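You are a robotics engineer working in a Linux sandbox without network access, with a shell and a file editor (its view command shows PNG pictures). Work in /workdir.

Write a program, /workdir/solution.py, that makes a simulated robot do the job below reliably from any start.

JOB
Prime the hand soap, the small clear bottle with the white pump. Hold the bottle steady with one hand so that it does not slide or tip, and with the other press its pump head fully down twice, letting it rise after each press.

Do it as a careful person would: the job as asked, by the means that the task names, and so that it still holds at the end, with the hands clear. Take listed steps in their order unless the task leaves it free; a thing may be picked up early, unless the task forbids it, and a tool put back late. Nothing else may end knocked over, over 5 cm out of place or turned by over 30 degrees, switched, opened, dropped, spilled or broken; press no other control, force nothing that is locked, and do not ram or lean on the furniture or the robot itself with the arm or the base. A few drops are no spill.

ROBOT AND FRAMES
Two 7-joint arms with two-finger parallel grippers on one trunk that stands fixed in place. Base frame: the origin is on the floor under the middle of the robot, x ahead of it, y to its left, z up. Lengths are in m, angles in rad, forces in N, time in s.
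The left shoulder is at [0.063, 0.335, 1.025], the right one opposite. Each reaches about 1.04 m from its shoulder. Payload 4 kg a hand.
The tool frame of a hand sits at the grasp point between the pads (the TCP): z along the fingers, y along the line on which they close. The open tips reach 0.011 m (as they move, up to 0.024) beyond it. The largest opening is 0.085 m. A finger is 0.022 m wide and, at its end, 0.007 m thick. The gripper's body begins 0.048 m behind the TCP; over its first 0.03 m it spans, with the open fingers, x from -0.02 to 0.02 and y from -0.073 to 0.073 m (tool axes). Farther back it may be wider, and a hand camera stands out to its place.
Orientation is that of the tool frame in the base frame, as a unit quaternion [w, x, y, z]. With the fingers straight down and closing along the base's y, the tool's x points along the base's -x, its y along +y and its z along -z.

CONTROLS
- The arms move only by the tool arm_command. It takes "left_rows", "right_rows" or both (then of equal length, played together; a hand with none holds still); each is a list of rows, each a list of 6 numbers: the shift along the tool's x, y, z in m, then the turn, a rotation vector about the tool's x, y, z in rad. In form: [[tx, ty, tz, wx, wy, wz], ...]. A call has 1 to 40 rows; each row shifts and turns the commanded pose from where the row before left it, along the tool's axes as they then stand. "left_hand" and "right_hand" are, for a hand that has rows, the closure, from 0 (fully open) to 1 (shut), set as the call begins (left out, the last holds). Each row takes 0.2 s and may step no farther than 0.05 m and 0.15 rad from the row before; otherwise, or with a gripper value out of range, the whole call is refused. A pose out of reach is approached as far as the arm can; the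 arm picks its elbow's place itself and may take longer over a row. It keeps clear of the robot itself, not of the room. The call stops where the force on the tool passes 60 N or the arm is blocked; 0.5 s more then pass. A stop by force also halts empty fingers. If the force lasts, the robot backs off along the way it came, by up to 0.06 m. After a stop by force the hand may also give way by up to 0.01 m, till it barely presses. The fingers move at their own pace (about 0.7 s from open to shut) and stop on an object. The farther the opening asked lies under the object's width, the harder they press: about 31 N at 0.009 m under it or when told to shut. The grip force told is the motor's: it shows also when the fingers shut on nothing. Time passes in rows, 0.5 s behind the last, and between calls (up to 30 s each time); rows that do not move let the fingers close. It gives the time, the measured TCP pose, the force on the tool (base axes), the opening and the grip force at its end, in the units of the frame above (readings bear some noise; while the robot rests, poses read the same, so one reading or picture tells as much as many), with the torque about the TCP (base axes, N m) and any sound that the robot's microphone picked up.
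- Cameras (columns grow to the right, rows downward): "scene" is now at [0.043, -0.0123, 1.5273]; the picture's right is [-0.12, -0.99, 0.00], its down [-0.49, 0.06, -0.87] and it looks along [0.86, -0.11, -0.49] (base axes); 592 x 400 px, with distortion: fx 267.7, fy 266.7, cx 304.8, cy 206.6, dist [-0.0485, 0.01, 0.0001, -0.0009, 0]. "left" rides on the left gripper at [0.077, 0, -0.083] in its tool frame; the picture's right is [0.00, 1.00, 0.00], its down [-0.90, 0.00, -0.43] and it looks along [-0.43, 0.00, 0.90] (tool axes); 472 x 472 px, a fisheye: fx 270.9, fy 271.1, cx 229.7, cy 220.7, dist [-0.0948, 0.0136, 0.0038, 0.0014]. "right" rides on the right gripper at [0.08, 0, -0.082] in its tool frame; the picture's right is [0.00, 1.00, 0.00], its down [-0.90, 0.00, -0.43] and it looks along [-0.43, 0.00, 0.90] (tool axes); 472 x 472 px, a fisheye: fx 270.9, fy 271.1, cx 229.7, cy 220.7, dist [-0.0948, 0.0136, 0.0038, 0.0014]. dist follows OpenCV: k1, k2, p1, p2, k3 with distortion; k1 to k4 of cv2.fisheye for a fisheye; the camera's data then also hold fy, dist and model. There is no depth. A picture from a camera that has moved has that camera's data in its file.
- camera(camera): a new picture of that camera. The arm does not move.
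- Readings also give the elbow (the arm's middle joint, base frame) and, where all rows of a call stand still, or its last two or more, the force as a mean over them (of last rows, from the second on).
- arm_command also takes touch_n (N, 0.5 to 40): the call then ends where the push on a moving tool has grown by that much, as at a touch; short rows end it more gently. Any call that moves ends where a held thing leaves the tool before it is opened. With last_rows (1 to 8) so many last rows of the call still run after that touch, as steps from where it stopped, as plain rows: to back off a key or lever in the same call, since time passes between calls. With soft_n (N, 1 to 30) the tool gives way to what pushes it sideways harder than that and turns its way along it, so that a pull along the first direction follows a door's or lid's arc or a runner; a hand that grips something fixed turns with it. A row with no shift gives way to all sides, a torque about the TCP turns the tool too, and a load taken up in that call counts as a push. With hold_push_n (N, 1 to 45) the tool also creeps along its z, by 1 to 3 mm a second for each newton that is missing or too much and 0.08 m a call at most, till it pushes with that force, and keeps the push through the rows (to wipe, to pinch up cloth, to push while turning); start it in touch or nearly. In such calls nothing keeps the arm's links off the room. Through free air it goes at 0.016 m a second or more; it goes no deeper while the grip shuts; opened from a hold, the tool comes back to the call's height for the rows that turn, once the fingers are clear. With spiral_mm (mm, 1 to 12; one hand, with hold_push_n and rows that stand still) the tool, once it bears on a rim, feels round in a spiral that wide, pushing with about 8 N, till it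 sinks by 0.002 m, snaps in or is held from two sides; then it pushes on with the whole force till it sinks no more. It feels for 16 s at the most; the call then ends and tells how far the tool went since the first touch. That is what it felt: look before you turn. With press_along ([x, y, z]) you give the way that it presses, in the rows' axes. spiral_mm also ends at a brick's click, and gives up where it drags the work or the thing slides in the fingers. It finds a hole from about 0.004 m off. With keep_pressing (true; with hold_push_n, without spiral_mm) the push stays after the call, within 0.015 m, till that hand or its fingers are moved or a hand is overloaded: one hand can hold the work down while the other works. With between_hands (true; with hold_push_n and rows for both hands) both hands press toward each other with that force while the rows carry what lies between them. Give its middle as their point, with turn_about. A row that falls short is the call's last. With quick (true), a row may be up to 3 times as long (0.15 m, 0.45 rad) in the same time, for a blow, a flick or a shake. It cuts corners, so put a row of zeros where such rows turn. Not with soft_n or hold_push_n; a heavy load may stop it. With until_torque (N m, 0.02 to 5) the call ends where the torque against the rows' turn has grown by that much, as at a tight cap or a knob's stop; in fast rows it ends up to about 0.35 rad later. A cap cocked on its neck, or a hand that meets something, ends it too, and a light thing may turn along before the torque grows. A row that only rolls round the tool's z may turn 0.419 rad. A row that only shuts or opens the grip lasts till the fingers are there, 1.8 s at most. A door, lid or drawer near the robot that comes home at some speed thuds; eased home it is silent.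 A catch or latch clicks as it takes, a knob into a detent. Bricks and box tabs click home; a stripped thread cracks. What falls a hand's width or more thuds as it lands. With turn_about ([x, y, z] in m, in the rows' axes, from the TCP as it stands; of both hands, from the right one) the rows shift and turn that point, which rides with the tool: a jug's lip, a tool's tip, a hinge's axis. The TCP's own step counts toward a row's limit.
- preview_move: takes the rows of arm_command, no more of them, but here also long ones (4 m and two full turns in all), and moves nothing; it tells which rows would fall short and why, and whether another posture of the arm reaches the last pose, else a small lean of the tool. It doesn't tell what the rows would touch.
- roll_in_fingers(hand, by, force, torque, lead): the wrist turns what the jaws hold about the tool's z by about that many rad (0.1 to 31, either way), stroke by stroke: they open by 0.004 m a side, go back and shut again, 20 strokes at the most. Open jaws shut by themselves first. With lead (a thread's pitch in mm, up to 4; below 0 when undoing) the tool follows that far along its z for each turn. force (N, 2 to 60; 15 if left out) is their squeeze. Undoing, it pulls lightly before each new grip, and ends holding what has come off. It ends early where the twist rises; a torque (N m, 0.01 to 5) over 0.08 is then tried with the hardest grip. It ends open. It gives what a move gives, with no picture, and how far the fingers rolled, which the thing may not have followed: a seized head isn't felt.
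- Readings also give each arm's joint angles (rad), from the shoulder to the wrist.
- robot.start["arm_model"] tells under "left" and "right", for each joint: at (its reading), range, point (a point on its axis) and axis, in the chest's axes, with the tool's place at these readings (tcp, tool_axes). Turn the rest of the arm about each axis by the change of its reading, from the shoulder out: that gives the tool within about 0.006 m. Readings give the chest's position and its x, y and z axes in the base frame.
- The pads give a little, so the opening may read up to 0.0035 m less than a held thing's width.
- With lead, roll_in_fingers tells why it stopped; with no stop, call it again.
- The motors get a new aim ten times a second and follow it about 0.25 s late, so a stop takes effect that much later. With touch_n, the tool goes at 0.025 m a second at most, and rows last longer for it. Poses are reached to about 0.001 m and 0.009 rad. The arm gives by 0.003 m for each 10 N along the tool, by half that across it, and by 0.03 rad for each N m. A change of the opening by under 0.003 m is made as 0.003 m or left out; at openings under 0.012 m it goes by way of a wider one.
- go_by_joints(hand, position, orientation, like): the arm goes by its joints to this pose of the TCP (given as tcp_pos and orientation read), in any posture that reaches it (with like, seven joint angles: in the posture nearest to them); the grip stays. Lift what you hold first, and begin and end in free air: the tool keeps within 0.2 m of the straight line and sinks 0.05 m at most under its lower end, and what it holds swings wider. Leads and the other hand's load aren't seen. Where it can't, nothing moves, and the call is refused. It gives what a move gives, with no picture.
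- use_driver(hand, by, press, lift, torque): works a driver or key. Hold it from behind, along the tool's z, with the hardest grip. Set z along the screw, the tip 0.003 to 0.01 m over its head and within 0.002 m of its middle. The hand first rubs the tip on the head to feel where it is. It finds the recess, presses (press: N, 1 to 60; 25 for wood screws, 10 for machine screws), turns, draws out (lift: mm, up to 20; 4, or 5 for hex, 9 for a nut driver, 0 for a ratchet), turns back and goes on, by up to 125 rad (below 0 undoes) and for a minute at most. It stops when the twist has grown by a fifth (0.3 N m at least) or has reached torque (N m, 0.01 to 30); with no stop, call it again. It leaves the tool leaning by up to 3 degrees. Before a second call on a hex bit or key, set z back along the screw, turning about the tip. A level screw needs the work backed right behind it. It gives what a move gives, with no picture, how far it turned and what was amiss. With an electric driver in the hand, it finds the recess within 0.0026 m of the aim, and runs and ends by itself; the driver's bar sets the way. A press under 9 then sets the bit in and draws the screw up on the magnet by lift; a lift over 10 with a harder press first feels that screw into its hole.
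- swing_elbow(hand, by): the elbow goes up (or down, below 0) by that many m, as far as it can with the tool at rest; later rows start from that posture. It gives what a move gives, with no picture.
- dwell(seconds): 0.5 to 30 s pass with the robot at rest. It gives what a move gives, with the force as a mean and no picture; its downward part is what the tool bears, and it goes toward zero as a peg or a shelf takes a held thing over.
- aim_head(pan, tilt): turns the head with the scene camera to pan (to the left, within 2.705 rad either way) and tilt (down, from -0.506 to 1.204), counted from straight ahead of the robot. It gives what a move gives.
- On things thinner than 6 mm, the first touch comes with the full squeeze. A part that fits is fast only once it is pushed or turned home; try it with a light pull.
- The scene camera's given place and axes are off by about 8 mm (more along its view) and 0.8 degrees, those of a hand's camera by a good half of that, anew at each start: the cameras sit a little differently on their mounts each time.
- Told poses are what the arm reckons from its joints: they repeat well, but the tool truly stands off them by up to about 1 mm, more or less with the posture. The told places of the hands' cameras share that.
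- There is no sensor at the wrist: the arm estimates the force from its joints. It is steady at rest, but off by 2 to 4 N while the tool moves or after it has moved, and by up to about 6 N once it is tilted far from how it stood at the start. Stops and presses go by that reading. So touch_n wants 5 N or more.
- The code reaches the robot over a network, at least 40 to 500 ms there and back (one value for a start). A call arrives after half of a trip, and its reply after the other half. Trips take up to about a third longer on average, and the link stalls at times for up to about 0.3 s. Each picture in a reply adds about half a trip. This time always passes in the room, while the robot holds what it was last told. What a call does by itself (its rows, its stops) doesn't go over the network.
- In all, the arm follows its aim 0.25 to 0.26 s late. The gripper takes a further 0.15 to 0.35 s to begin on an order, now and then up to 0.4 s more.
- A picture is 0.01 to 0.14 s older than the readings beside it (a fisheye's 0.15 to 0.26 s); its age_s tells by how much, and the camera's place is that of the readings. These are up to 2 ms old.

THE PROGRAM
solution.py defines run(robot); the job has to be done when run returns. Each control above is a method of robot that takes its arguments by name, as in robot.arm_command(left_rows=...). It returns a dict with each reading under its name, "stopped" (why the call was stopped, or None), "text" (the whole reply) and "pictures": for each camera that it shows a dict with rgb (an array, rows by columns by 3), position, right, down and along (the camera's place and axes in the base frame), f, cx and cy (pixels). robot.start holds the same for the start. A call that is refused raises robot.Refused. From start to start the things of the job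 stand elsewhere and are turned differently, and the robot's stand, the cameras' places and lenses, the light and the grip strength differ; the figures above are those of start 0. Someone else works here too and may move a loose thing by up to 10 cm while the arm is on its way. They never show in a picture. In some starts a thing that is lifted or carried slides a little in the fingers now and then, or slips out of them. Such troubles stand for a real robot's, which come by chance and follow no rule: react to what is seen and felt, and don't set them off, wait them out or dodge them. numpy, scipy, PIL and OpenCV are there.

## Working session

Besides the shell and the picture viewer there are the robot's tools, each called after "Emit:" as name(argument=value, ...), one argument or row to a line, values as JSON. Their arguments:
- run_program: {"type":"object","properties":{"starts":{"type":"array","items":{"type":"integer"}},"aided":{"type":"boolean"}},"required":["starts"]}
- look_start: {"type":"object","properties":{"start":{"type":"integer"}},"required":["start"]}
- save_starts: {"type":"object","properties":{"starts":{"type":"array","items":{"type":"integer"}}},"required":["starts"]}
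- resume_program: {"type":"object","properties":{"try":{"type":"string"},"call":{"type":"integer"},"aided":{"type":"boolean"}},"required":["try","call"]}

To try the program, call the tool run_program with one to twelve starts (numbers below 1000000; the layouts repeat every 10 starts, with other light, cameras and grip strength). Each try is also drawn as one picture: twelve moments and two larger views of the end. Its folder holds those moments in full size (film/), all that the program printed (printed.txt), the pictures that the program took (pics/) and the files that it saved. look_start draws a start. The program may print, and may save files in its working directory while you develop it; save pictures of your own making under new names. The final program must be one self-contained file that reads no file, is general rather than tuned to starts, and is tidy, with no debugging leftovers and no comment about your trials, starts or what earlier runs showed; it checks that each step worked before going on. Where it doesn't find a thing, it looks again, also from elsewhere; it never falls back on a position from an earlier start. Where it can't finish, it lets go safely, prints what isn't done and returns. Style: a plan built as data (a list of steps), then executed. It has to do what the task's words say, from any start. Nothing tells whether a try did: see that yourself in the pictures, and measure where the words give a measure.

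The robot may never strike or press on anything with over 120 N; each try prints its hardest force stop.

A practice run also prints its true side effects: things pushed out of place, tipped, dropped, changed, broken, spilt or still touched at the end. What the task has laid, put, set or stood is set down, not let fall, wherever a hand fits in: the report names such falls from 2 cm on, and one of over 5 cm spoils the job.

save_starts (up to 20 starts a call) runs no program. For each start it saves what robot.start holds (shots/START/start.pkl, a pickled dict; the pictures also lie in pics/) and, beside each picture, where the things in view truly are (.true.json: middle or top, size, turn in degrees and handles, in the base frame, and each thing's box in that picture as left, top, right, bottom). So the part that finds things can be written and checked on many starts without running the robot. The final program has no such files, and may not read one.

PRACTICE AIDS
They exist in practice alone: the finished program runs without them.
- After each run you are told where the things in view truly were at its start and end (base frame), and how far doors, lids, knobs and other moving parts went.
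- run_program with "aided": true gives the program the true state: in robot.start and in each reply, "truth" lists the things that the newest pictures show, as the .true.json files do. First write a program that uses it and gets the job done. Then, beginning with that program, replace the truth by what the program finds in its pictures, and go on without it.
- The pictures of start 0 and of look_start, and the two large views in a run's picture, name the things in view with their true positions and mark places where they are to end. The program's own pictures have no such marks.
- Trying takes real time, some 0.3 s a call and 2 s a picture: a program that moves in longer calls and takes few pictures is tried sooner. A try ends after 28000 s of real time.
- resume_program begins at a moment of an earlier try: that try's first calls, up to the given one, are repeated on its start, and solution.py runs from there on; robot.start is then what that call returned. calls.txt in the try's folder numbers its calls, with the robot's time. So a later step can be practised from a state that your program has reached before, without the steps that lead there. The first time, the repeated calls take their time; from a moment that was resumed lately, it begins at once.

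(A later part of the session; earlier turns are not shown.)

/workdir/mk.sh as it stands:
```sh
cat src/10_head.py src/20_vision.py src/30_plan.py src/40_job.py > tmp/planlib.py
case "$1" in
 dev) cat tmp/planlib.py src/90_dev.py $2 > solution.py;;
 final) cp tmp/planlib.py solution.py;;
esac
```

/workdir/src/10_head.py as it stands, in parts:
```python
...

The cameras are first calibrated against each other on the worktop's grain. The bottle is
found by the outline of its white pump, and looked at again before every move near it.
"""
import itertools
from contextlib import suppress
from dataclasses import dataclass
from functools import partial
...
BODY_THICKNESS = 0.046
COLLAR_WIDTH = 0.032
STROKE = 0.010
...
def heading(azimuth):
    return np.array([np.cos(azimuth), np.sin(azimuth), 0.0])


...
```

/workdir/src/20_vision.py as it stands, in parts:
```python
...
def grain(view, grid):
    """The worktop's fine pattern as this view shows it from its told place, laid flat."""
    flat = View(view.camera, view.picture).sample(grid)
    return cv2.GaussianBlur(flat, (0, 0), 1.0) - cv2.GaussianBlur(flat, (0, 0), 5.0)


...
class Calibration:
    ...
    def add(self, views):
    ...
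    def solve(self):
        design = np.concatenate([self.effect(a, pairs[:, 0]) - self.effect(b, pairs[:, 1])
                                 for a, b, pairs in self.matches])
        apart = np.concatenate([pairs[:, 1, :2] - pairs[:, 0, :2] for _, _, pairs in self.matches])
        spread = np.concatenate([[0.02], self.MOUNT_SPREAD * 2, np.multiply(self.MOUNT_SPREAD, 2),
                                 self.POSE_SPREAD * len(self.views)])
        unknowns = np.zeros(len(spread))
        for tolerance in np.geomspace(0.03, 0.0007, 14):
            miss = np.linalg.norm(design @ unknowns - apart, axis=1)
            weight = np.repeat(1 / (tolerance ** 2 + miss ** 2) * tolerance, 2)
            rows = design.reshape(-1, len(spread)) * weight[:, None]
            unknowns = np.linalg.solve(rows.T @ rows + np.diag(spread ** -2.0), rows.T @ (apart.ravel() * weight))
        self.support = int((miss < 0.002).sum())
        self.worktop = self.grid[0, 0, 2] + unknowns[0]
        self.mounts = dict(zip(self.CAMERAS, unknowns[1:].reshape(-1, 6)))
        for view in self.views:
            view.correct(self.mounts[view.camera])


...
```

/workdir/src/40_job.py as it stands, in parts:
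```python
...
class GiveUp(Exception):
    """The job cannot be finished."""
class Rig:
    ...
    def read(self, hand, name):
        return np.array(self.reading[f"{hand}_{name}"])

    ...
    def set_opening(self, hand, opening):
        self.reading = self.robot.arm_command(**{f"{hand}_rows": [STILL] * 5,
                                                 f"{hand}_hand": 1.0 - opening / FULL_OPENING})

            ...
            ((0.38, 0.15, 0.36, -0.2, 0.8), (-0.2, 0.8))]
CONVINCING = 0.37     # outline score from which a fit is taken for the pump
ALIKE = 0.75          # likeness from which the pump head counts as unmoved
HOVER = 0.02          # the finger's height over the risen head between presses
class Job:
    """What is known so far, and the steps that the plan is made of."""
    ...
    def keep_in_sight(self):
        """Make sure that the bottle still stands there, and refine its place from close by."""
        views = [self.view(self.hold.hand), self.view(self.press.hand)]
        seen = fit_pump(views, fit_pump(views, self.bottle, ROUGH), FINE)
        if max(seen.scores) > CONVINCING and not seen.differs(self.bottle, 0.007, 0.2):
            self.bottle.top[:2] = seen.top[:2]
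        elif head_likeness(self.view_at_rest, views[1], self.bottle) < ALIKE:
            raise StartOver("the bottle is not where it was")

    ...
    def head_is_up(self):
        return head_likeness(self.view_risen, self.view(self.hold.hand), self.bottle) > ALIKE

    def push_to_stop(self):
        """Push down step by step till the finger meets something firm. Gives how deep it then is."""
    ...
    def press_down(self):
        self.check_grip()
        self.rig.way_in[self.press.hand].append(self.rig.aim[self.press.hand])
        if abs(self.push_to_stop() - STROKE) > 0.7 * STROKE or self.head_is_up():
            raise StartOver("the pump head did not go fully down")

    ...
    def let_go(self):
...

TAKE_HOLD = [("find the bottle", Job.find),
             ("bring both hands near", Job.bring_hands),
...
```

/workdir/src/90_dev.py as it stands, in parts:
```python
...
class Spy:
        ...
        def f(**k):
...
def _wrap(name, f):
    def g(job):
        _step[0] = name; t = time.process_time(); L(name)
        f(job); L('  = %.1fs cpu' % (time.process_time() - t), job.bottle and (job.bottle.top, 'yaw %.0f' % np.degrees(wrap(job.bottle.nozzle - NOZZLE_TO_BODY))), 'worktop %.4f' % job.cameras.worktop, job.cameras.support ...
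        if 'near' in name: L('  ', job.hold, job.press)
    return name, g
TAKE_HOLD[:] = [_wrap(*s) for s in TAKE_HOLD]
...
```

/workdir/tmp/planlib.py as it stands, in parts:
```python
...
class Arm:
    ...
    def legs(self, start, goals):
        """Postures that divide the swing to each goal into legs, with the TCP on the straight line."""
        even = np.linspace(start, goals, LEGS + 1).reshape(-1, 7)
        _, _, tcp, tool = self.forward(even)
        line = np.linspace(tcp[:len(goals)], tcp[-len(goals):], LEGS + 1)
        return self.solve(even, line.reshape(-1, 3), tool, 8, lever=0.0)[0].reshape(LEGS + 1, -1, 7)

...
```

View /workdir/tmp/a.png

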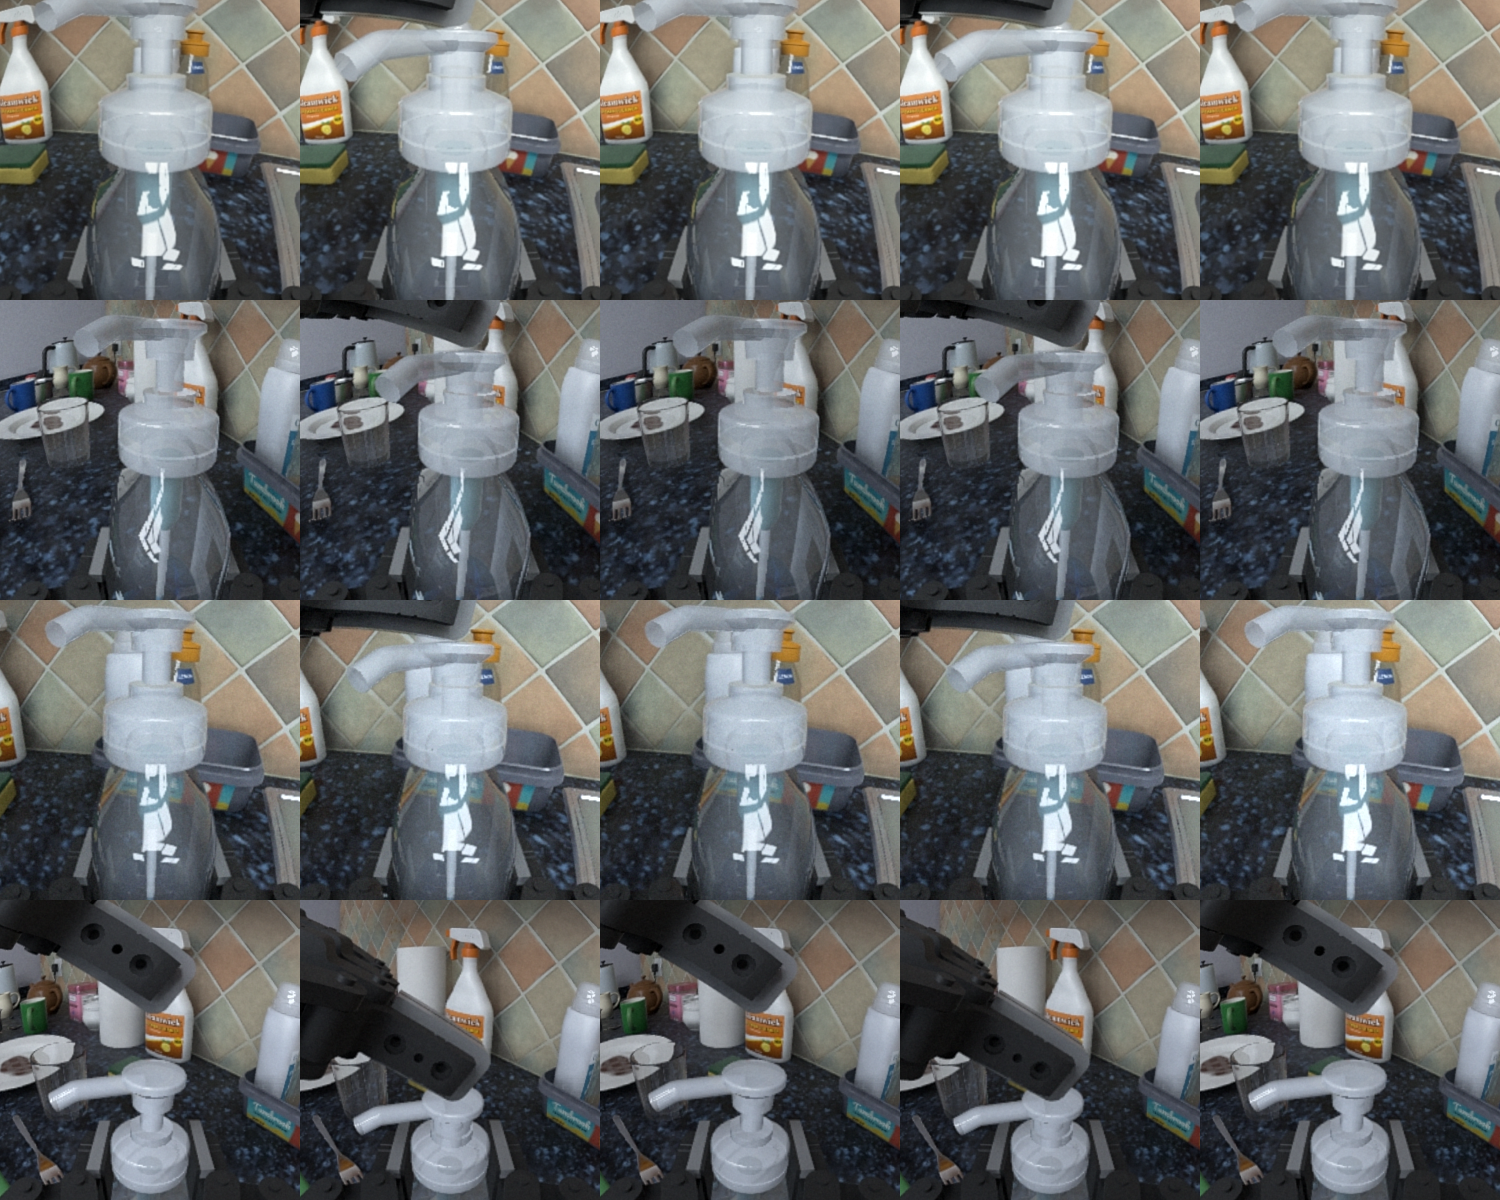

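```bash
cd /workdir; python - <<'EOF'
def sub(p,*pairs):
    s=open(p).read()
    for a,b in pairs:
        assert s.count(a)==1,(p,a,s.count(a)); s=s.replace(a,b)
    open(p,'w').write(s)
sub('src/10_head.py',("COLLAR_WIDTH = 0.032","COLLAR_WIDTH = 0.034"),
 ("import itertools\n","import itertools\nfrom collections import namedtuple\n"),
 ('''The cameras are first calibrated against each other on the worktop's grain. The bottle is
found by the outline of its white pump, and looked at again before every move near it.
''','''The cameras are first calibrated against each other on the worktop's grain. The bottle is
found by the outline of its white pump, and kept in sight until it is gripped. Each press
goes on until the finger feels the pump's stop, and the holding hand's camera confirms that
the head went down and came up again. PLAN, near the end, lists the steps.
'''))
sub('src/20_vision.py',("        self.support = int((miss < 0.002).sum())\n",""))
sub('src/90_dev.py',(", job.cameras.support)",")"),("    return name, g","    return Step(name, g)"))
sub('src/40_job.py',
 ('''CONVINCING = 0.37     # outline score from which a fit is taken for the pump
''','''CONVINCING = 0.37     # outline score from which a fit anywhere is taken for the pump
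CONFIRMING = 0.28     # the same for a fit at the place where the pump is expected
'''),
 ("max(seen.scores) > CONVINCING and","max(seen.scores) > CONFIRMING and"),
 ("if abs(self.push_to_stop() - STROKE) > 0.7 * STROKE or self.head_is_up():","if not 0.4 * STROKE < self.push_to_stop() < 2 * STROKE or self.head_is_up():"))
s=open('src/40_job.py').read()
a=s.index('TAKE_HOLD = [')
s=s[:a]+'''# ---------------------------------------------------------------- the plan

Step = namedtuple("Step", "name action")
TAKE_HOLD = [Step("find the bottle", Job.find),
             Step("bring both hands near", Job.bring_hands),
             Step("shut the pressing hand", Job.make_finger),
             Step("measure the bottle's place", Job.measure),
             Step("lower the holding hand", partial(Job.approach, stage=1)),
             Step("reach round the bottle", partial(Job.approach, stage=2)),
             Step("grip the bottle", Job.grip),
             Step("bring the finger over the pump", Job.hover)]
PUMP = [Step("press the pump a first time", Job.press_down),
        Step("let it rise", Job.let_rise),
        Step("press the pump a second time", Job.press_down),
        Step("let it rise again", Job.let_rise)]
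FINISH = [Step("let go and move clear", Job.let_go),
          Step("check that the bottle stands", Job.check_standing)]
PLAN = TAKE_HOLD + PUMP + FINISH
ATTEMPTS = 5


def execute(job, steps):
    """Work off the list. After a mishap, take hold anew and go on with the steps that remain."""
    for _ in range(ATTEMPTS):
        try:
            while steps:
                steps[0].action(job)
                del steps[0]
            return
        except StartOver as mishap:
            print(f"Could not {steps[0].name}: {mishap}.")
            job.let_go()
            steps[:] = TAKE_HOLD + [step for step in steps if step not in TAKE_HOLD]
    raise GiveUp("too many mishaps")


def run(robot):
    job, steps = Job(robot), list(PLAN)
    try:
        execute(job, steps)
        print("The pump was pressed fully down twice, and the bottle stands free.")
    except (GiveUp, robot.Refused) as reason:
        with suppress(GiveUp, robot.Refused):
            job.let_go()
        print(f"Stopped: {reason}. Not done: {'; '.join(step.name for step in steps)}.")
'''
open('src/40_job.py','w').write(s)
EOF
cat > src/93_faults.py <<'EOF'

# ---- dev: injected faults, chosen by where the bottle is
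_done = set()
def _near(job, x, y): return np.linalg.norm(job.bottle.top[:2] - (x, y)) < 0.012
def _inject(before, where, f):
    def g(job):
        if _near(job, *where) and f not in _done: _done.add(f); print('FAULT', f.__name__); f(job)
    PLAN.insert([s.name for s in PLAN].index(before), Step('fault', g))
def miss(job): job.bottle.top[:] -= 0.03 * heading(job.press.azimuth) * (1 if np.cos(job.press.azimuth - job.bottle.nozzle) > 0 else -1)
def blind(job):
    global CONVINCING
    CONVINCING = 0.99
def lost_grip(job): job.rig.set_opening(job.hold.hand, 0.085)
def refuse(job):
    real, n = job.rig.swing, [0]
    def swing(hand, legs):
        n[0] += 1
        return real(hand, legs) if n[0] > 3 else real(hand, legs[:1]) and False
    job.rig.swing = swing
def give_up(job): raise GiveUp('injected')
_inject('bring the finger over the pump', (.693, -.042), miss)
_inject("measure the bottle's place", (.538, .096), blind)
_inject('press the pump a second time', (.651, -.039), lost_grip)
_inject('bring both hands near', (.601, .062), refuse)
_inject('let it rise', (.85, .051), give_up)
EOF
sh mk.sh dev src/93_faults.py
```

```text
(no output)
```

Emit:
run_program(
  starts=[60,61,62,63,64],
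)

```text
start 60: the program ran to its end; ended at 237 s after 128 calls; force stops 0; side effects: none; picture: runs/009_start60/film.png
truly, at the start (base frame, m): hand soap bottle middle [0.693, -0.042, 0.99], turned 170.0 degrees; hand soap pump middle [0.697, -0.047, 1.087], slid to -0.0 (shut 0.0, open 0.01)
truly, at the end (base frame, m): hand soap bottle middle [0.693, -0.045, 0.99], turned 169.0 degrees; hand soap pump middle [0.697, -0.05, 1.087], slid to -0.0 (shut 0.0, open 0.01); dish brush middle [0.71, 0.195, 0.93], turned -82.0 degrees; fork middle [0.775, 0.195, 0.921], turned -87.0 degrees
truly, parts that move: hand soap pump slides from 0 (shut) to 10 (open) mm: -0 at the start, -0 to 10.5 on the way, -0 at the end; cutlery drawer slides from 0 (shut) to 420 (open) mm: 0 at the start, 0 to 0 on the way, 0 at the end; flip top turns from 0 (shut) to 150 (open) degrees: -0 at the start, -0 to -0 on the way, -0 at the end
FAULT miss
Could not press the pump a first time: the finger found no firm stop.
The pump was pressed fully down twice, and the bottle stands free.

start 61: the program ran to its end; ended at 95 s after 55 calls; force stops 0; side effects: none; picture: runs/009_start61/film.png
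truly, at the start (base frame, m): hand soap bottle middle [0.538, 0.096, 0.99], turned -130.0 degrees; hand soap pump middle [0.544, 0.097, 1.087], slid to -0.0 (shut 0.0, open 0.01)
truly, at the end (base frame, m): hand soap bottle middle [0.538, 0.096, 0.99], turned -130.0 degrees; hand soap pump middle [0.544, 0.097, 1.087], slid to -0.0 (shut 0.0, open 0.01); dish brush middle [0.66, 0.195, 0.93], turned -82.0 degrees
truly, parts that move: hand soap pump slides from 0 (shut) to 10 (open) mm: -0 at the start, -0 to -0 on the way, -0 at the end; swivel spout turns from -62 (shut) to 0 (open) degrees: -61.5 at the start, -61.5 to -61.5 on the way, -61.5 at the end
FAULT blind
Could not measure the bottle's place: the bottle is not where it was.
Stopped: no upright soap bottle is to be seen. Not done: find the bottle; bring both hands near; shut the pressing hand; measure the bottle's place; lower the holding hand; reach round the bottle; grip the bottle; bring the finger over the pump; fault; press the pump a first time; fault; let it rise; fault; press the pump a second time; let it rise again; let go and move clear; check that the bottle stands.

start 62: the program ran to its end; ended at 201 s after 123 calls; force stops 0; side effects: none; picture: runs/009_start62/film.png
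truly, at the start (base frame, m): hand soap bottle middle [0.651, -0.039, 0.99], turned 29.0 degrees; hand soap pump middle [0.645, -0.038, 1.087], slid to -0.0 (shut 0.0, open 0.01)
truly, at the end (base frame, m): hand soap bottle middle [0.652, -0.042, 0.99], turned 27.0 degrees; hand soap pump middle [0.646, -0.041, 1.087], slid to -0.0 (shut 0.0, open 0.01); dish brush middle [0.71, 0.195, 0.93], turned -82.0 degrees; fork middle [0.775, 0.195, 0.921], turned -87.0 degrees; tumbler middle [0.85, 0.265, 0.956], turned -90.0 degrees
truly, parts that move: hand soap pump slides from 0 (shut) to 10 (open) mm: -0 at the start, -0 to 10.5 on the way, -0 at the end; cutlery drawer slides from 0 (shut) to 420 (open) mm: 0 at the start, 0 to 0 on the way, 0 at the end; flip top turns from 0 (shut) to 150 (open) degrees: -0 at the start, -0 to -0 on the way, -0 at the end
FAULT lost_grip
Could not press the pump a second time: the bottle is not in the fingers.
The pump was pressed fully down twice, and the bottle stands free.

start 63: the program ran to its end; ended at 114 s after 76 calls; force stops 0; side effects: none; picture: runs/009_start63/film.png
truly, at the start (base frame, m): hand soap bottle middle [0.601, 0.062, 0.99], turned 155.0 degrees; hand soap pump middle [0.604, 0.056, 1.087], slid to -0.0 (shut 0.0, open 0.01)
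truly, at the end (base frame, m): hand soap bottle middle [0.601, 0.061, 0.99], turned 154.0 degrees; hand soap pump middle [0.603, 0.056, 1.087], slid to -0.0 (shut 0.0, open 0.01); dish brush middle [0.71, 0.195, 0.93], turned -82.0 degrees; fork middle [0.775, 0.195, 0.921], turned -87.0 degrees; tumbler middle [0.85, 0.265, 0.956], turned -90.0 degrees
truly, parts that move: hand soap pump slides from 0 (shut) to 10 (open) mm: -0 at the start, -0 to 10.5 on the way, -0 at the end; cutlery drawer slides from 0 (shut) to 420 (open) mm: 0 at the start, 0 to 0 on the way, 0 at the end
FAULT refuse
The pump was pressed fully down twice, and the bottle stands free.

start 64: the program ran to its end; ended at 107 s after 58 calls; force stops 0; side effects: none; picture: runs/009_start64/film.png
truly, at the start (base frame, m): hand soap bottle middle [0.85, 0.051, 0.99], turned 15.0 degrees; hand soap pump middle [0.844, 0.053, 1.087], slid to -0.0 (shut 0.0, open 0.01)
truly, at the end (base frame, m): hand soap bottle middle [0.851, 0.048, 0.99], turned 15.0 degrees; hand soap pump middle [0.845, 0.05, 1.087], slid to -0.0 (shut 0.0, open 0.01); dish brush middle [0.76, 0.245, 0.93], turned -82.0 degrees; fork middle [0.825, 0.245, 0.921], turned -87.0 degrees; tumbler middle [0.9, 0.315, 0.956], turned -90.0 degrees; sponge middle [1.03, 0.3, 0.926]; sterilising fluid cap middle [1.14, 0.115, 1.093], turned -2.0 degrees; flip top middle [1.146, 0.065, 1.095], turned to -0.0 degrees (shut 0.0, open 150.0); sterilising fluid bottle middle [1.14, 0.115, 0.997], turned -2.0 degrees; spray bottle trigger middle [1.145, 0.406, 1.135], turned to -0.0 degrees (shut 0.0, open 20.0); dinner plate middle [0.865, 0.52, 0.922], turned -90.0 degrees
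truly, parts that move: hand soap pump slides from 0 (shut) to 10 (open) mm: -0 at the start, -0 to 10.5 on the way, -0 at the end; flip top turns from 0 (shut) to 150 (open) degrees: -0 at the start, -0 to -0 on the way, -0 at the end; spray bottle trigger turns from 0 (shut) to 20 (open) degrees: -0 at the start, -0 to -0 on the way, -0 at the end; cutlery drawer slides from 0 (shut) to 420 (open) mm: 0 at the start, 0 to 0 on the way, 0 at the end; big bowl plug knob slides from 0 (shut) to 7 (open) mm: 0 at the start, 0 to 0 on the way, 0 at the end
FAULT give_up
Stopped: injected. Not done: fault; let it rise; fault; press the pump a second time; let it rise again; let go and move clear; check that the bottle stands.
```

```bash
cd /workdir; sh mk.sh final; wc solution.py; cat mk.sh; sed -n 1,330p solution.py
```

```text
  863  4921 42560 solution.py
cat src/10_head.py src/20_vision.py src/30_plan.py src/40_job.py > tmp/planlib.py
case "$1" in
 dev) cat tmp/planlib.py src/90_dev.py $2 > solution.py;;
 final) cp tmp/planlib.py solution.py;;
esac
"""Prime the hand soap: one hand holds the bottle, the other presses its pump twice.

The cameras are first calibrated against each other on the worktop's grain. The bottle is
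found by the outline of its white pump, and kept in sight until it is gripped. Each press
goes on until the finger feels the pump's stop, and the holding hand's camera confirms that
the head went down and came up again. PLAN, near the end, lists the steps.
"""
import itertools
from collections import namedtuple
from contextlib import suppress
from dataclasses import dataclass
from functools import partial

import cv2
import numpy as np
from scipy import ndimage
from scipy.optimize import minimize
from scipy.spatial.transform import Rotation

HANDS = ("left", "right")
OTHER = {"left": "right", "right": "left"}
SIDE = {"left": 1.0, "right": -1.0}
UP = np.array([0.0, 0.0, 1.0])

# The bottle, in m. Depths count down from the top of the risen pump head.
HEIGHT = 0.185
BODY_THICKNESS = 0.046
COLLAR_WIDTH = 0.034
STROKE = 0.010
NOZZLE_TO_BODY = np.radians(143)      # from the body's long axis to the nozzle
HEAD_SHAPE = [(0.0, 0.004, 0.0105), (0.004, 0.013, 0.006), (0.013, 0.024, 0.004)]
COLLAR_SHAPE = [(0.024, 0.029, 0.008), (0.029, 0.031, 0.014), (0.031, 0.046, 0.016)]
NOZZLE_LINE = [(0.0, 0.003), (0.026, 0.004), (0.036, 0.008)]      # (reach, depth)
NOZZLE_RADIUS = 0.0033

# The lower edge of the shut fingertips in the tool frame: it presses the pump.
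FINGERTIP = np.array([-0.011, 0.0, 0.024])


# ---------------------------------------------------------------- poses

def heading(azimuth):
    return np.array([np.cos(azimuth), np.sin(azimuth), 0.0])


def wrap(angle):
    return (angle + np.pi) % (2 * np.pi) - np.pi


def tool_axes(azimuth, pitch):
    """Fingers along the azimuth and pitched down, closing level, with the camera on top."""
    z = heading(azimuth) * np.cos(pitch) - UP * np.sin(pitch)
    x = heading(azimuth) * np.sin(pitch) + UP * np.cos(pitch)
    return np.column_stack([x, np.cross(z, x), z])


def tool_pose(reading, hand):
    turn = Rotation.from_quat(reading[f"{hand}_orientation"], scalar_first=True)
    return np.array(reading[f"{hand}_tcp_pos"]), turn.as_matrix()


def rows_between(start, goal, step):
    """Rows of arm_command for a straight move, at most step long each."""
    shift = goal[0] - start[0]
    turn = Rotation.from_matrix(start[1].T @ goal[1]).as_rotvec()
    count = int(max(np.linalg.norm(shift) / step, np.linalg.norm(turn) / 0.08)) + 1
    axes = [start[1] @ Rotation.from_rotvec(turn * i / count).as_matrix() for i in range(count)]
    return [(np.append(shift @ a, turn) / count).tolist() for a in axes]


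@dataclass
class Bottle:
    top: np.ndarray       # middle of the risen pump head's top
    nozzle: float         # azimuth of the nozzle
    scores: tuple = ()    # how well each picture bears this out

    def differs(self, other, distance, angle):
        return (np.linalg.norm((self.top - other.top)[:2]) > distance
                or abs(wrap(self.nozzle - other.nozzle)) > angle)


# ---------------------------------------------------------------- cameras

class View:
    """One picture. Its camera's told place is corrected by a shift and turn in the camera's axes."""

    def __init__(self, camera, picture):
        self.camera, self.picture = camera, picture
        told = np.column_stack([picture["right"], picture["down"], picture["along"]])
        self.told = np.array(picture["position"]), Rotation.from_matrix(told).as_matrix()
        self.whiteness = np.log(picture["rgb"].min(2).astype(np.float32) + 20)
        self.correct(np.zeros(6))

    def correct(self, error):
        self.origin = self.told[0] + self.told[1] @ error[:3]
        self.axes = self.told[1] @ Rotation.from_rotvec(error[3:]).as_matrix()

    def project(self, points):
        x, y, z = np.moveaxis((points - self.origin) @ self.axes, -1, 0)
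        k = self.picture["dist"]
        if self.picture["model"] == "fisheye":
            radius = np.hypot(x, y) + 1e-9
            angle = np.minimum(np.arctan2(radius, z), 1.5)
            scale = angle * np.polyval([k[3], k[2], k[1], k[0], 1.0], angle ** 2) / radius
            u, v = x * scale, y * scale
        else:
            x, y = x / np.maximum(z, 1e-3), y / np.maximum(z, 1e-3)
            square = x * x + y * y
            scale = np.polyval([k[4], k[1], k[0], 1.0], np.minimum(square, 3.0))
            u = x * scale + 2 * k[2] * x * y + k[3] * (square + 2 * x * x)
            v = y * scale + 2 * k[3] * x * y + k[2] * (square + 2 * y * y)
        return self.picture["f"] * u + self.picture["cx"], self.picture["fy"] * v + self.picture["cy"]

    def sample(self, points):
        """Whiteness at a 2-D array of points; black outside the picture."""
        u, v = self.project(points)
        return cv2.remap(self.whiteness, u.astype(np.float32), v.astype(np.float32), cv2.INTER_LINEAR,
                         borderValue=float(np.log(20)))

    def facing(self, points):
        """At these points: the line of sight, and the level and upward directions across it."""
        sight = points - self.origin
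        sight /= np.linalg.norm(sight, axis=-1, keepdims=True)
        level = np.cross(sight, UP)
        level /= np.linalg.norm(level, axis=-1, keepdims=True) + 1e-9
        return sight, level, np.cross(level, sight)


def level_grid(x_range, y_range, height, spacing):
    xs, ys = np.meshgrid(np.arange(*x_range, spacing), np.arange(*y_range, spacing), indexing="ij")
    return np.dstack([xs, ys, np.full(xs.shape, height)])


def grain(view, grid):
    """The worktop's fine pattern as this view shows it from its told place, laid flat."""
    flat = View(view.camera, view.picture).sample(grid)
    return cv2.GaussianBlur(flat, (0, 0), 1.0) - cv2.GaussianBlur(flat, (0, 0), 5.0)


def grain_matches(first, second, grid, half=16, search=20):
    """Pairs of grid places at which two flat pictures show the same piece of pattern."""
    reach, spacing, pairs = half + search, grid[1, 0, 0] - grid[0, 0, 0], []
    for i, j in itertools.product(*(range(reach, size - reach, 2 * half) for size in first.shape)):
        piece = first[i - half:i + half + 1, j - half:j + half + 1]
        if piece.std() < 0.02:
            continue
        fit = cv2.matchTemplate(second[i - reach:i + reach + 1, j - reach:j + reach + 1], piece, cv2.TM_CCOEFF_NORMED)
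        _, best, _, (column, row) = cv2.minMaxLoc(fit)
        if best < 0.65 or not (0 < row < 2 * search and 0 < column < 2 * search):
            continue
        around = fit[row - 1:row + 2, column - 1:column + 2]
        slope = np.array([around[2, 1] - around[0, 1], around[1, 2] - around[1, 0]]) / 2
        twist = (around[0, 0] + around[2, 2] - around[0, 2] - around[2, 0]) / 4
        bend = np.array([[around[0, 1] + around[2, 1] - 2 * best, twist],
                         [twist, around[1, 0] + around[1, 2] - 2 * best]])
        if np.linalg.eigvalsh(bend).max() < -0.04:      # a true peak, not a ridge along an edge
            shift = np.array([row, column]) - search - np.linalg.solve(bend, slope)
            pairs.append((grid[i, j], grid[i, j] + np.append(shift * spacing, 0.0)))
    return np.array(pairs).reshape(-1, 2, 3)


class Calibration:
    """Finds the worktop's height and how each camera sits on its mount, from views of the worktop."""
    CAMERAS = ("left", "right", "scene")
    AREA = (0.35, 1.1), (-0.3, 0.55)
    MOUNT_SPREAD = [0.004, 0.004, 0.006, 0.007, 0.007, 0.007]
    POSE_SPREAD = [0.0005] * 3 + [0.0012] * 3

    def __init__(self, views):
        grids = [level_grid(*self.AREA, height, 0.0015) for height in np.arange(0.79, 1.04, 0.03)]
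        self.grid = max(grids, key=lambda grid: sum(
            len(grain_matches(grain(a, grid), grain(b, grid), grid)) for a, b in itertools.combinations(views, 2)))
        self.worktop = self.grid[0, 0, 2]
        self.views, self.grains, self.matches = [], [], []
        self.mounts = {camera: np.zeros(6) for camera in self.CAMERAS}

    def add(self, views):
        for view in views:
            flat = grain(view, self.grid)
            self.matches += [(i, len(self.views), grain_matches(earlier, flat, self.grid))
                             for i, earlier in enumerate(self.grains)]
            self.views.append(view)
            self.grains.append(flat)
        self.solve()

    def effect(self, index, points):
        """How the unknowns (height, 6 a mount, 6 a view) move the places where this view's rays land."""
        origin, axes = self.views[index].told
        rays = points - origin
        slant = rays[:, :2] / rays[:, 2:]
        moves = np.concatenate([np.broadcast_to(axes.T, (len(rays), 3, 3)), np.cross(axes.T, rays[:, None])], 1)
        landing = (moves[..., :2] - moves[..., 2:] * slant[:, None]).transpose(0, 2, 1)
        effect = np.zeros((len(rays), 2, 1 + 6 * (len(self.CAMERAS) + len(self.views))))
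        effect[..., 0] = slant
        for block in (self.CAMERAS.index(self.views[index].camera), len(self.CAMERAS) + index):
            effect[..., 1 + 6 * block:7 + 6 * block] = landing
        return effect

    def solve(self):
        design = np.concatenate([self.effect(a, pairs[:, 0]) - self.effect(b, pairs[:, 1])
                                 for a, b, pairs in self.matches])
        apart = np.concatenate([pairs[:, 1, :2] - pairs[:, 0, :2] for _, _, pairs in self.matches])
        spread = np.concatenate([[0.02], self.MOUNT_SPREAD * 2, np.multiply(self.MOUNT_SPREAD, 2),
                                 self.POSE_SPREAD * len(self.views)])
        unknowns = np.zeros(len(spread))
        for tolerance in np.geomspace(0.03, 0.0007, 14):
            miss = np.linalg.norm(design @ unknowns - apart, axis=1)
            weight = np.repeat(1 / (tolerance ** 2 + miss ** 2) * tolerance, 2)
            rows = design.reshape(-1, len(spread)) * weight[:, None]
            unknowns = np.linalg.solve(rows.T @ rows + np.diag(spread ** -2.0), rows.T @ (apart.ravel() * weight))
        self.worktop = self.grid[0, 0, 2] + unknowns[0]
        self.mounts = dict(zip(self.CAMERAS, unknowns[1:].reshape(-1, 6)))
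        for view in self.views:
            view.correct(self.mounts[view.camera])


# ---------------------------------------------------------------- the pump in the pictures

ROUGH, FINE = 0.002, 0.0007     # blur of the outlines for searching and for measuring


def pump_candidates(views, worktop, count):
    """The places where the views best agree on a small white head above a white collar."""
    tops = level_grid((0.35, 1.05), (-0.4, 0.4), worktop + HEIGHT, 0.003)
    total = np.zeros(tops.shape[:2])
    for view in views:
        sight, level, upward = view.facing(tops)
        steep = np.abs(sight[..., 2:])
        inside, contrast = [], []
        for depth, radius, half_height, angles in ((0.002, 0.0105, 0.002, (0, 45, 90, 135, 180)),
                                                   (0.039, 0.016, 0.008, (0, -45, -90, -135, 180))):
            tall = radius * steep + half_height * np.sqrt(1 - steep ** 2)
            for angle in np.radians(angles):
                rim = radius * np.cos(angle) * level + tall * np.sin(angle) * upward
                beyond = 0.006 * (np.cos(angle) * level + np.sin(angle) * upward)
                inside.append(view.sample(tops - depth * UP + 0.55 * rim))
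                contrast.append(inside[-1] - view.sample(tops - depth * UP + rim + beyond))
        total += np.tanh(np.array(contrast) / 0.3).mean(0) - np.minimum(1.5 * np.std(inside, 0), 0.6)
    total = ndimage.gaussian_filter(total, 0.7)
    peaks = np.argwhere(total == ndimage.maximum_filter(total, 9))
    return [tops[tuple(peak)] for peak in sorted(peaks, key=lambda peak: -total[tuple(peak)])[:count]]


class Outline:
    """What one view shows round a place, for comparing with the pump's outline."""
    CIRCLE = np.array([heading(angle) for angle in np.linspace(0, 2 * np.pi, 24, endpoint=False)])
    SPAN = 0.06

    def __init__(self, view, top, blur):
        self.view, self.centre = view, top - 0.022 * UP
        self.sight, self.level, self.upward = view.facing(self.centre)
        self.distance = np.linalg.norm(self.centre - view.origin)
        self.pixel = max(blur, 0.7 * self.distance / view.picture["f"]) / 1.3
        self.middle = int(self.SPAN / self.pixel)
        steps = np.arange(-self.middle, self.middle + 1) * self.pixel
        self.image = view.sample(self.centre + steps[:, None, None] * self.upward + steps[:, None] * self.level)
        slopes = self.slopes(self.image)
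        self.edges = slopes / (np.hypot(*slopes) + 0.5)

    @staticmethod
    def slopes(image):
        smooth = cv2.GaussianBlur(image, (0, 0), 1.2)
        return np.array([cv2.Sobel(smooth, cv2.CV_32F, 1, 0), cv2.Sobel(smooth, cv2.CV_32F, 0, 1)])

    def solids(self, bottle, shape):
        """Point sets whose convex hulls make up the nozzle and these round parts."""
        for upper, lower, radius in shape:
            yield np.vstack([bottle.top - depth * UP + radius * self.CIRCLE for depth in (upper, lower)])
        out, across = heading(bottle.nozzle), heading(bottle.nozzle + np.pi / 2)
        ring = NOZZLE_RADIUS * self.CIRCLE[::2, :2] @ [across, UP]
        rings = [bottle.top + reach * out - depth * UP + ring for reach, depth in NOZZLE_LINE]
        yield from map(np.vstack, zip(rings, rings[1:]))

    def silhouette(self, bottle, shape):
        size, fine = 2 * self.middle + 1, 3
        mask = np.zeros((size * fine, size * fine), np.uint8)
        for points in self.solids(bottle, shape):
            rays = points - self.view.origin
            flat = rays @ np.column_stack([self.level, self.upward]) * self.distance / (rays @ self.sight)[:, None]
            corners = ((flat / self.pixel + self.middle + 0.5) * fine - 0.5) * 16
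            cv2.fillConvexPoly(mask, cv2.convexHull(np.round(corners).astype(np.int32)), 255, shift=4)
        return cv2.resize(mask, (size, size), interpolation=cv2.INTER_AREA).astype(np.float32)

    def score(self, bottle):
        """High where the picture darkens outward all along the outline, near 0 where it is unrelated."""
        slopes = self.slopes(self.silhouette(bottle, HEAD_SHAPE + COLLAR_SHAPE))
        return float((slopes * self.edges).sum() / (np.hypot(*slopes).sum() + 1.0))


def fit_pump(views, guess, blur, any_nozzle=False):
    """The pump's place and its nozzle's azimuth near a guess."""
    outlines = [Outline(view, guess.top, blur) for view in views]

    def score(bottle):
        return np.mean([outline.score(bottle) for outline in outlines])

    def moved(by):
        return Bottle(guess.top + 2 * blur * by[:3], guess.nozzle + 0.1 * by[3])

    if any_nozzle:
        guess = max((Bottle(guess.top, angle) for angle in np.arange(0, 2 * np.pi, np.pi / 24)), key=score)
    best = minimize(lambda by: -score(moved(by)), np.zeros(4), method="Nelder-Mead",
                    options=dict(initial_simplex=np.eye(5, 4) - 0.2, xatol=0.05, fatol=1e-3, maxfev=200))
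    bottle = moved(best.x)
    bottle.scores = [outline.score(bottle) for outline in outlines]
    return bottle


def find_bottle(views, worktop):
    """The best fit of the pump anywhere on the worktop, from views that look down on it."""
    rough = [fit_pump(views, Bottle(top, 0.0), ROUGH, any_nozzle=True) for top in pump_candidates(views, worktop, 4)]
    best = max(rough, key=lambda bottle: sum(bottle.scores))
    return fit_pump(views, fit_pump(views, best, ROUGH, any_nozzle=True), FINE)


def head_likeness(before, now, bottle):
    """How alike two pictures from one place show the spot where the risen head belongs; 1 at most."""
    first, second = (Outline(view, bottle.top, FINE) for view in (before, now))
    head = cv2.dilate(first.silhouette(bottle, HEAD_SHAPE), np.ones((5, 5))) > 127
    shifts = itertools.product(range(-4, 5), repeat=2)
    return max(np.corrcoef(first.edges[:, head].ravel(), np.roll(second.edges, shift, (1, 2))[:, head].ravel())[0, 1]
               for shift in shifts)


# ---------------------------------------------------------------- reach

# Balls (x, y, z, radius) round the hand and wrist, in the tool frame.
HAND_BALLS = np.array(
    [(0, 0, z, 0.05) for z in (-0.31, -0.26, -0.21, -0.16)]
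    + [(0, 0, -0.12, 0.043), (0, 0, -0.085, 0.04), (0.083, 0, -0.097, 0.025)]
```

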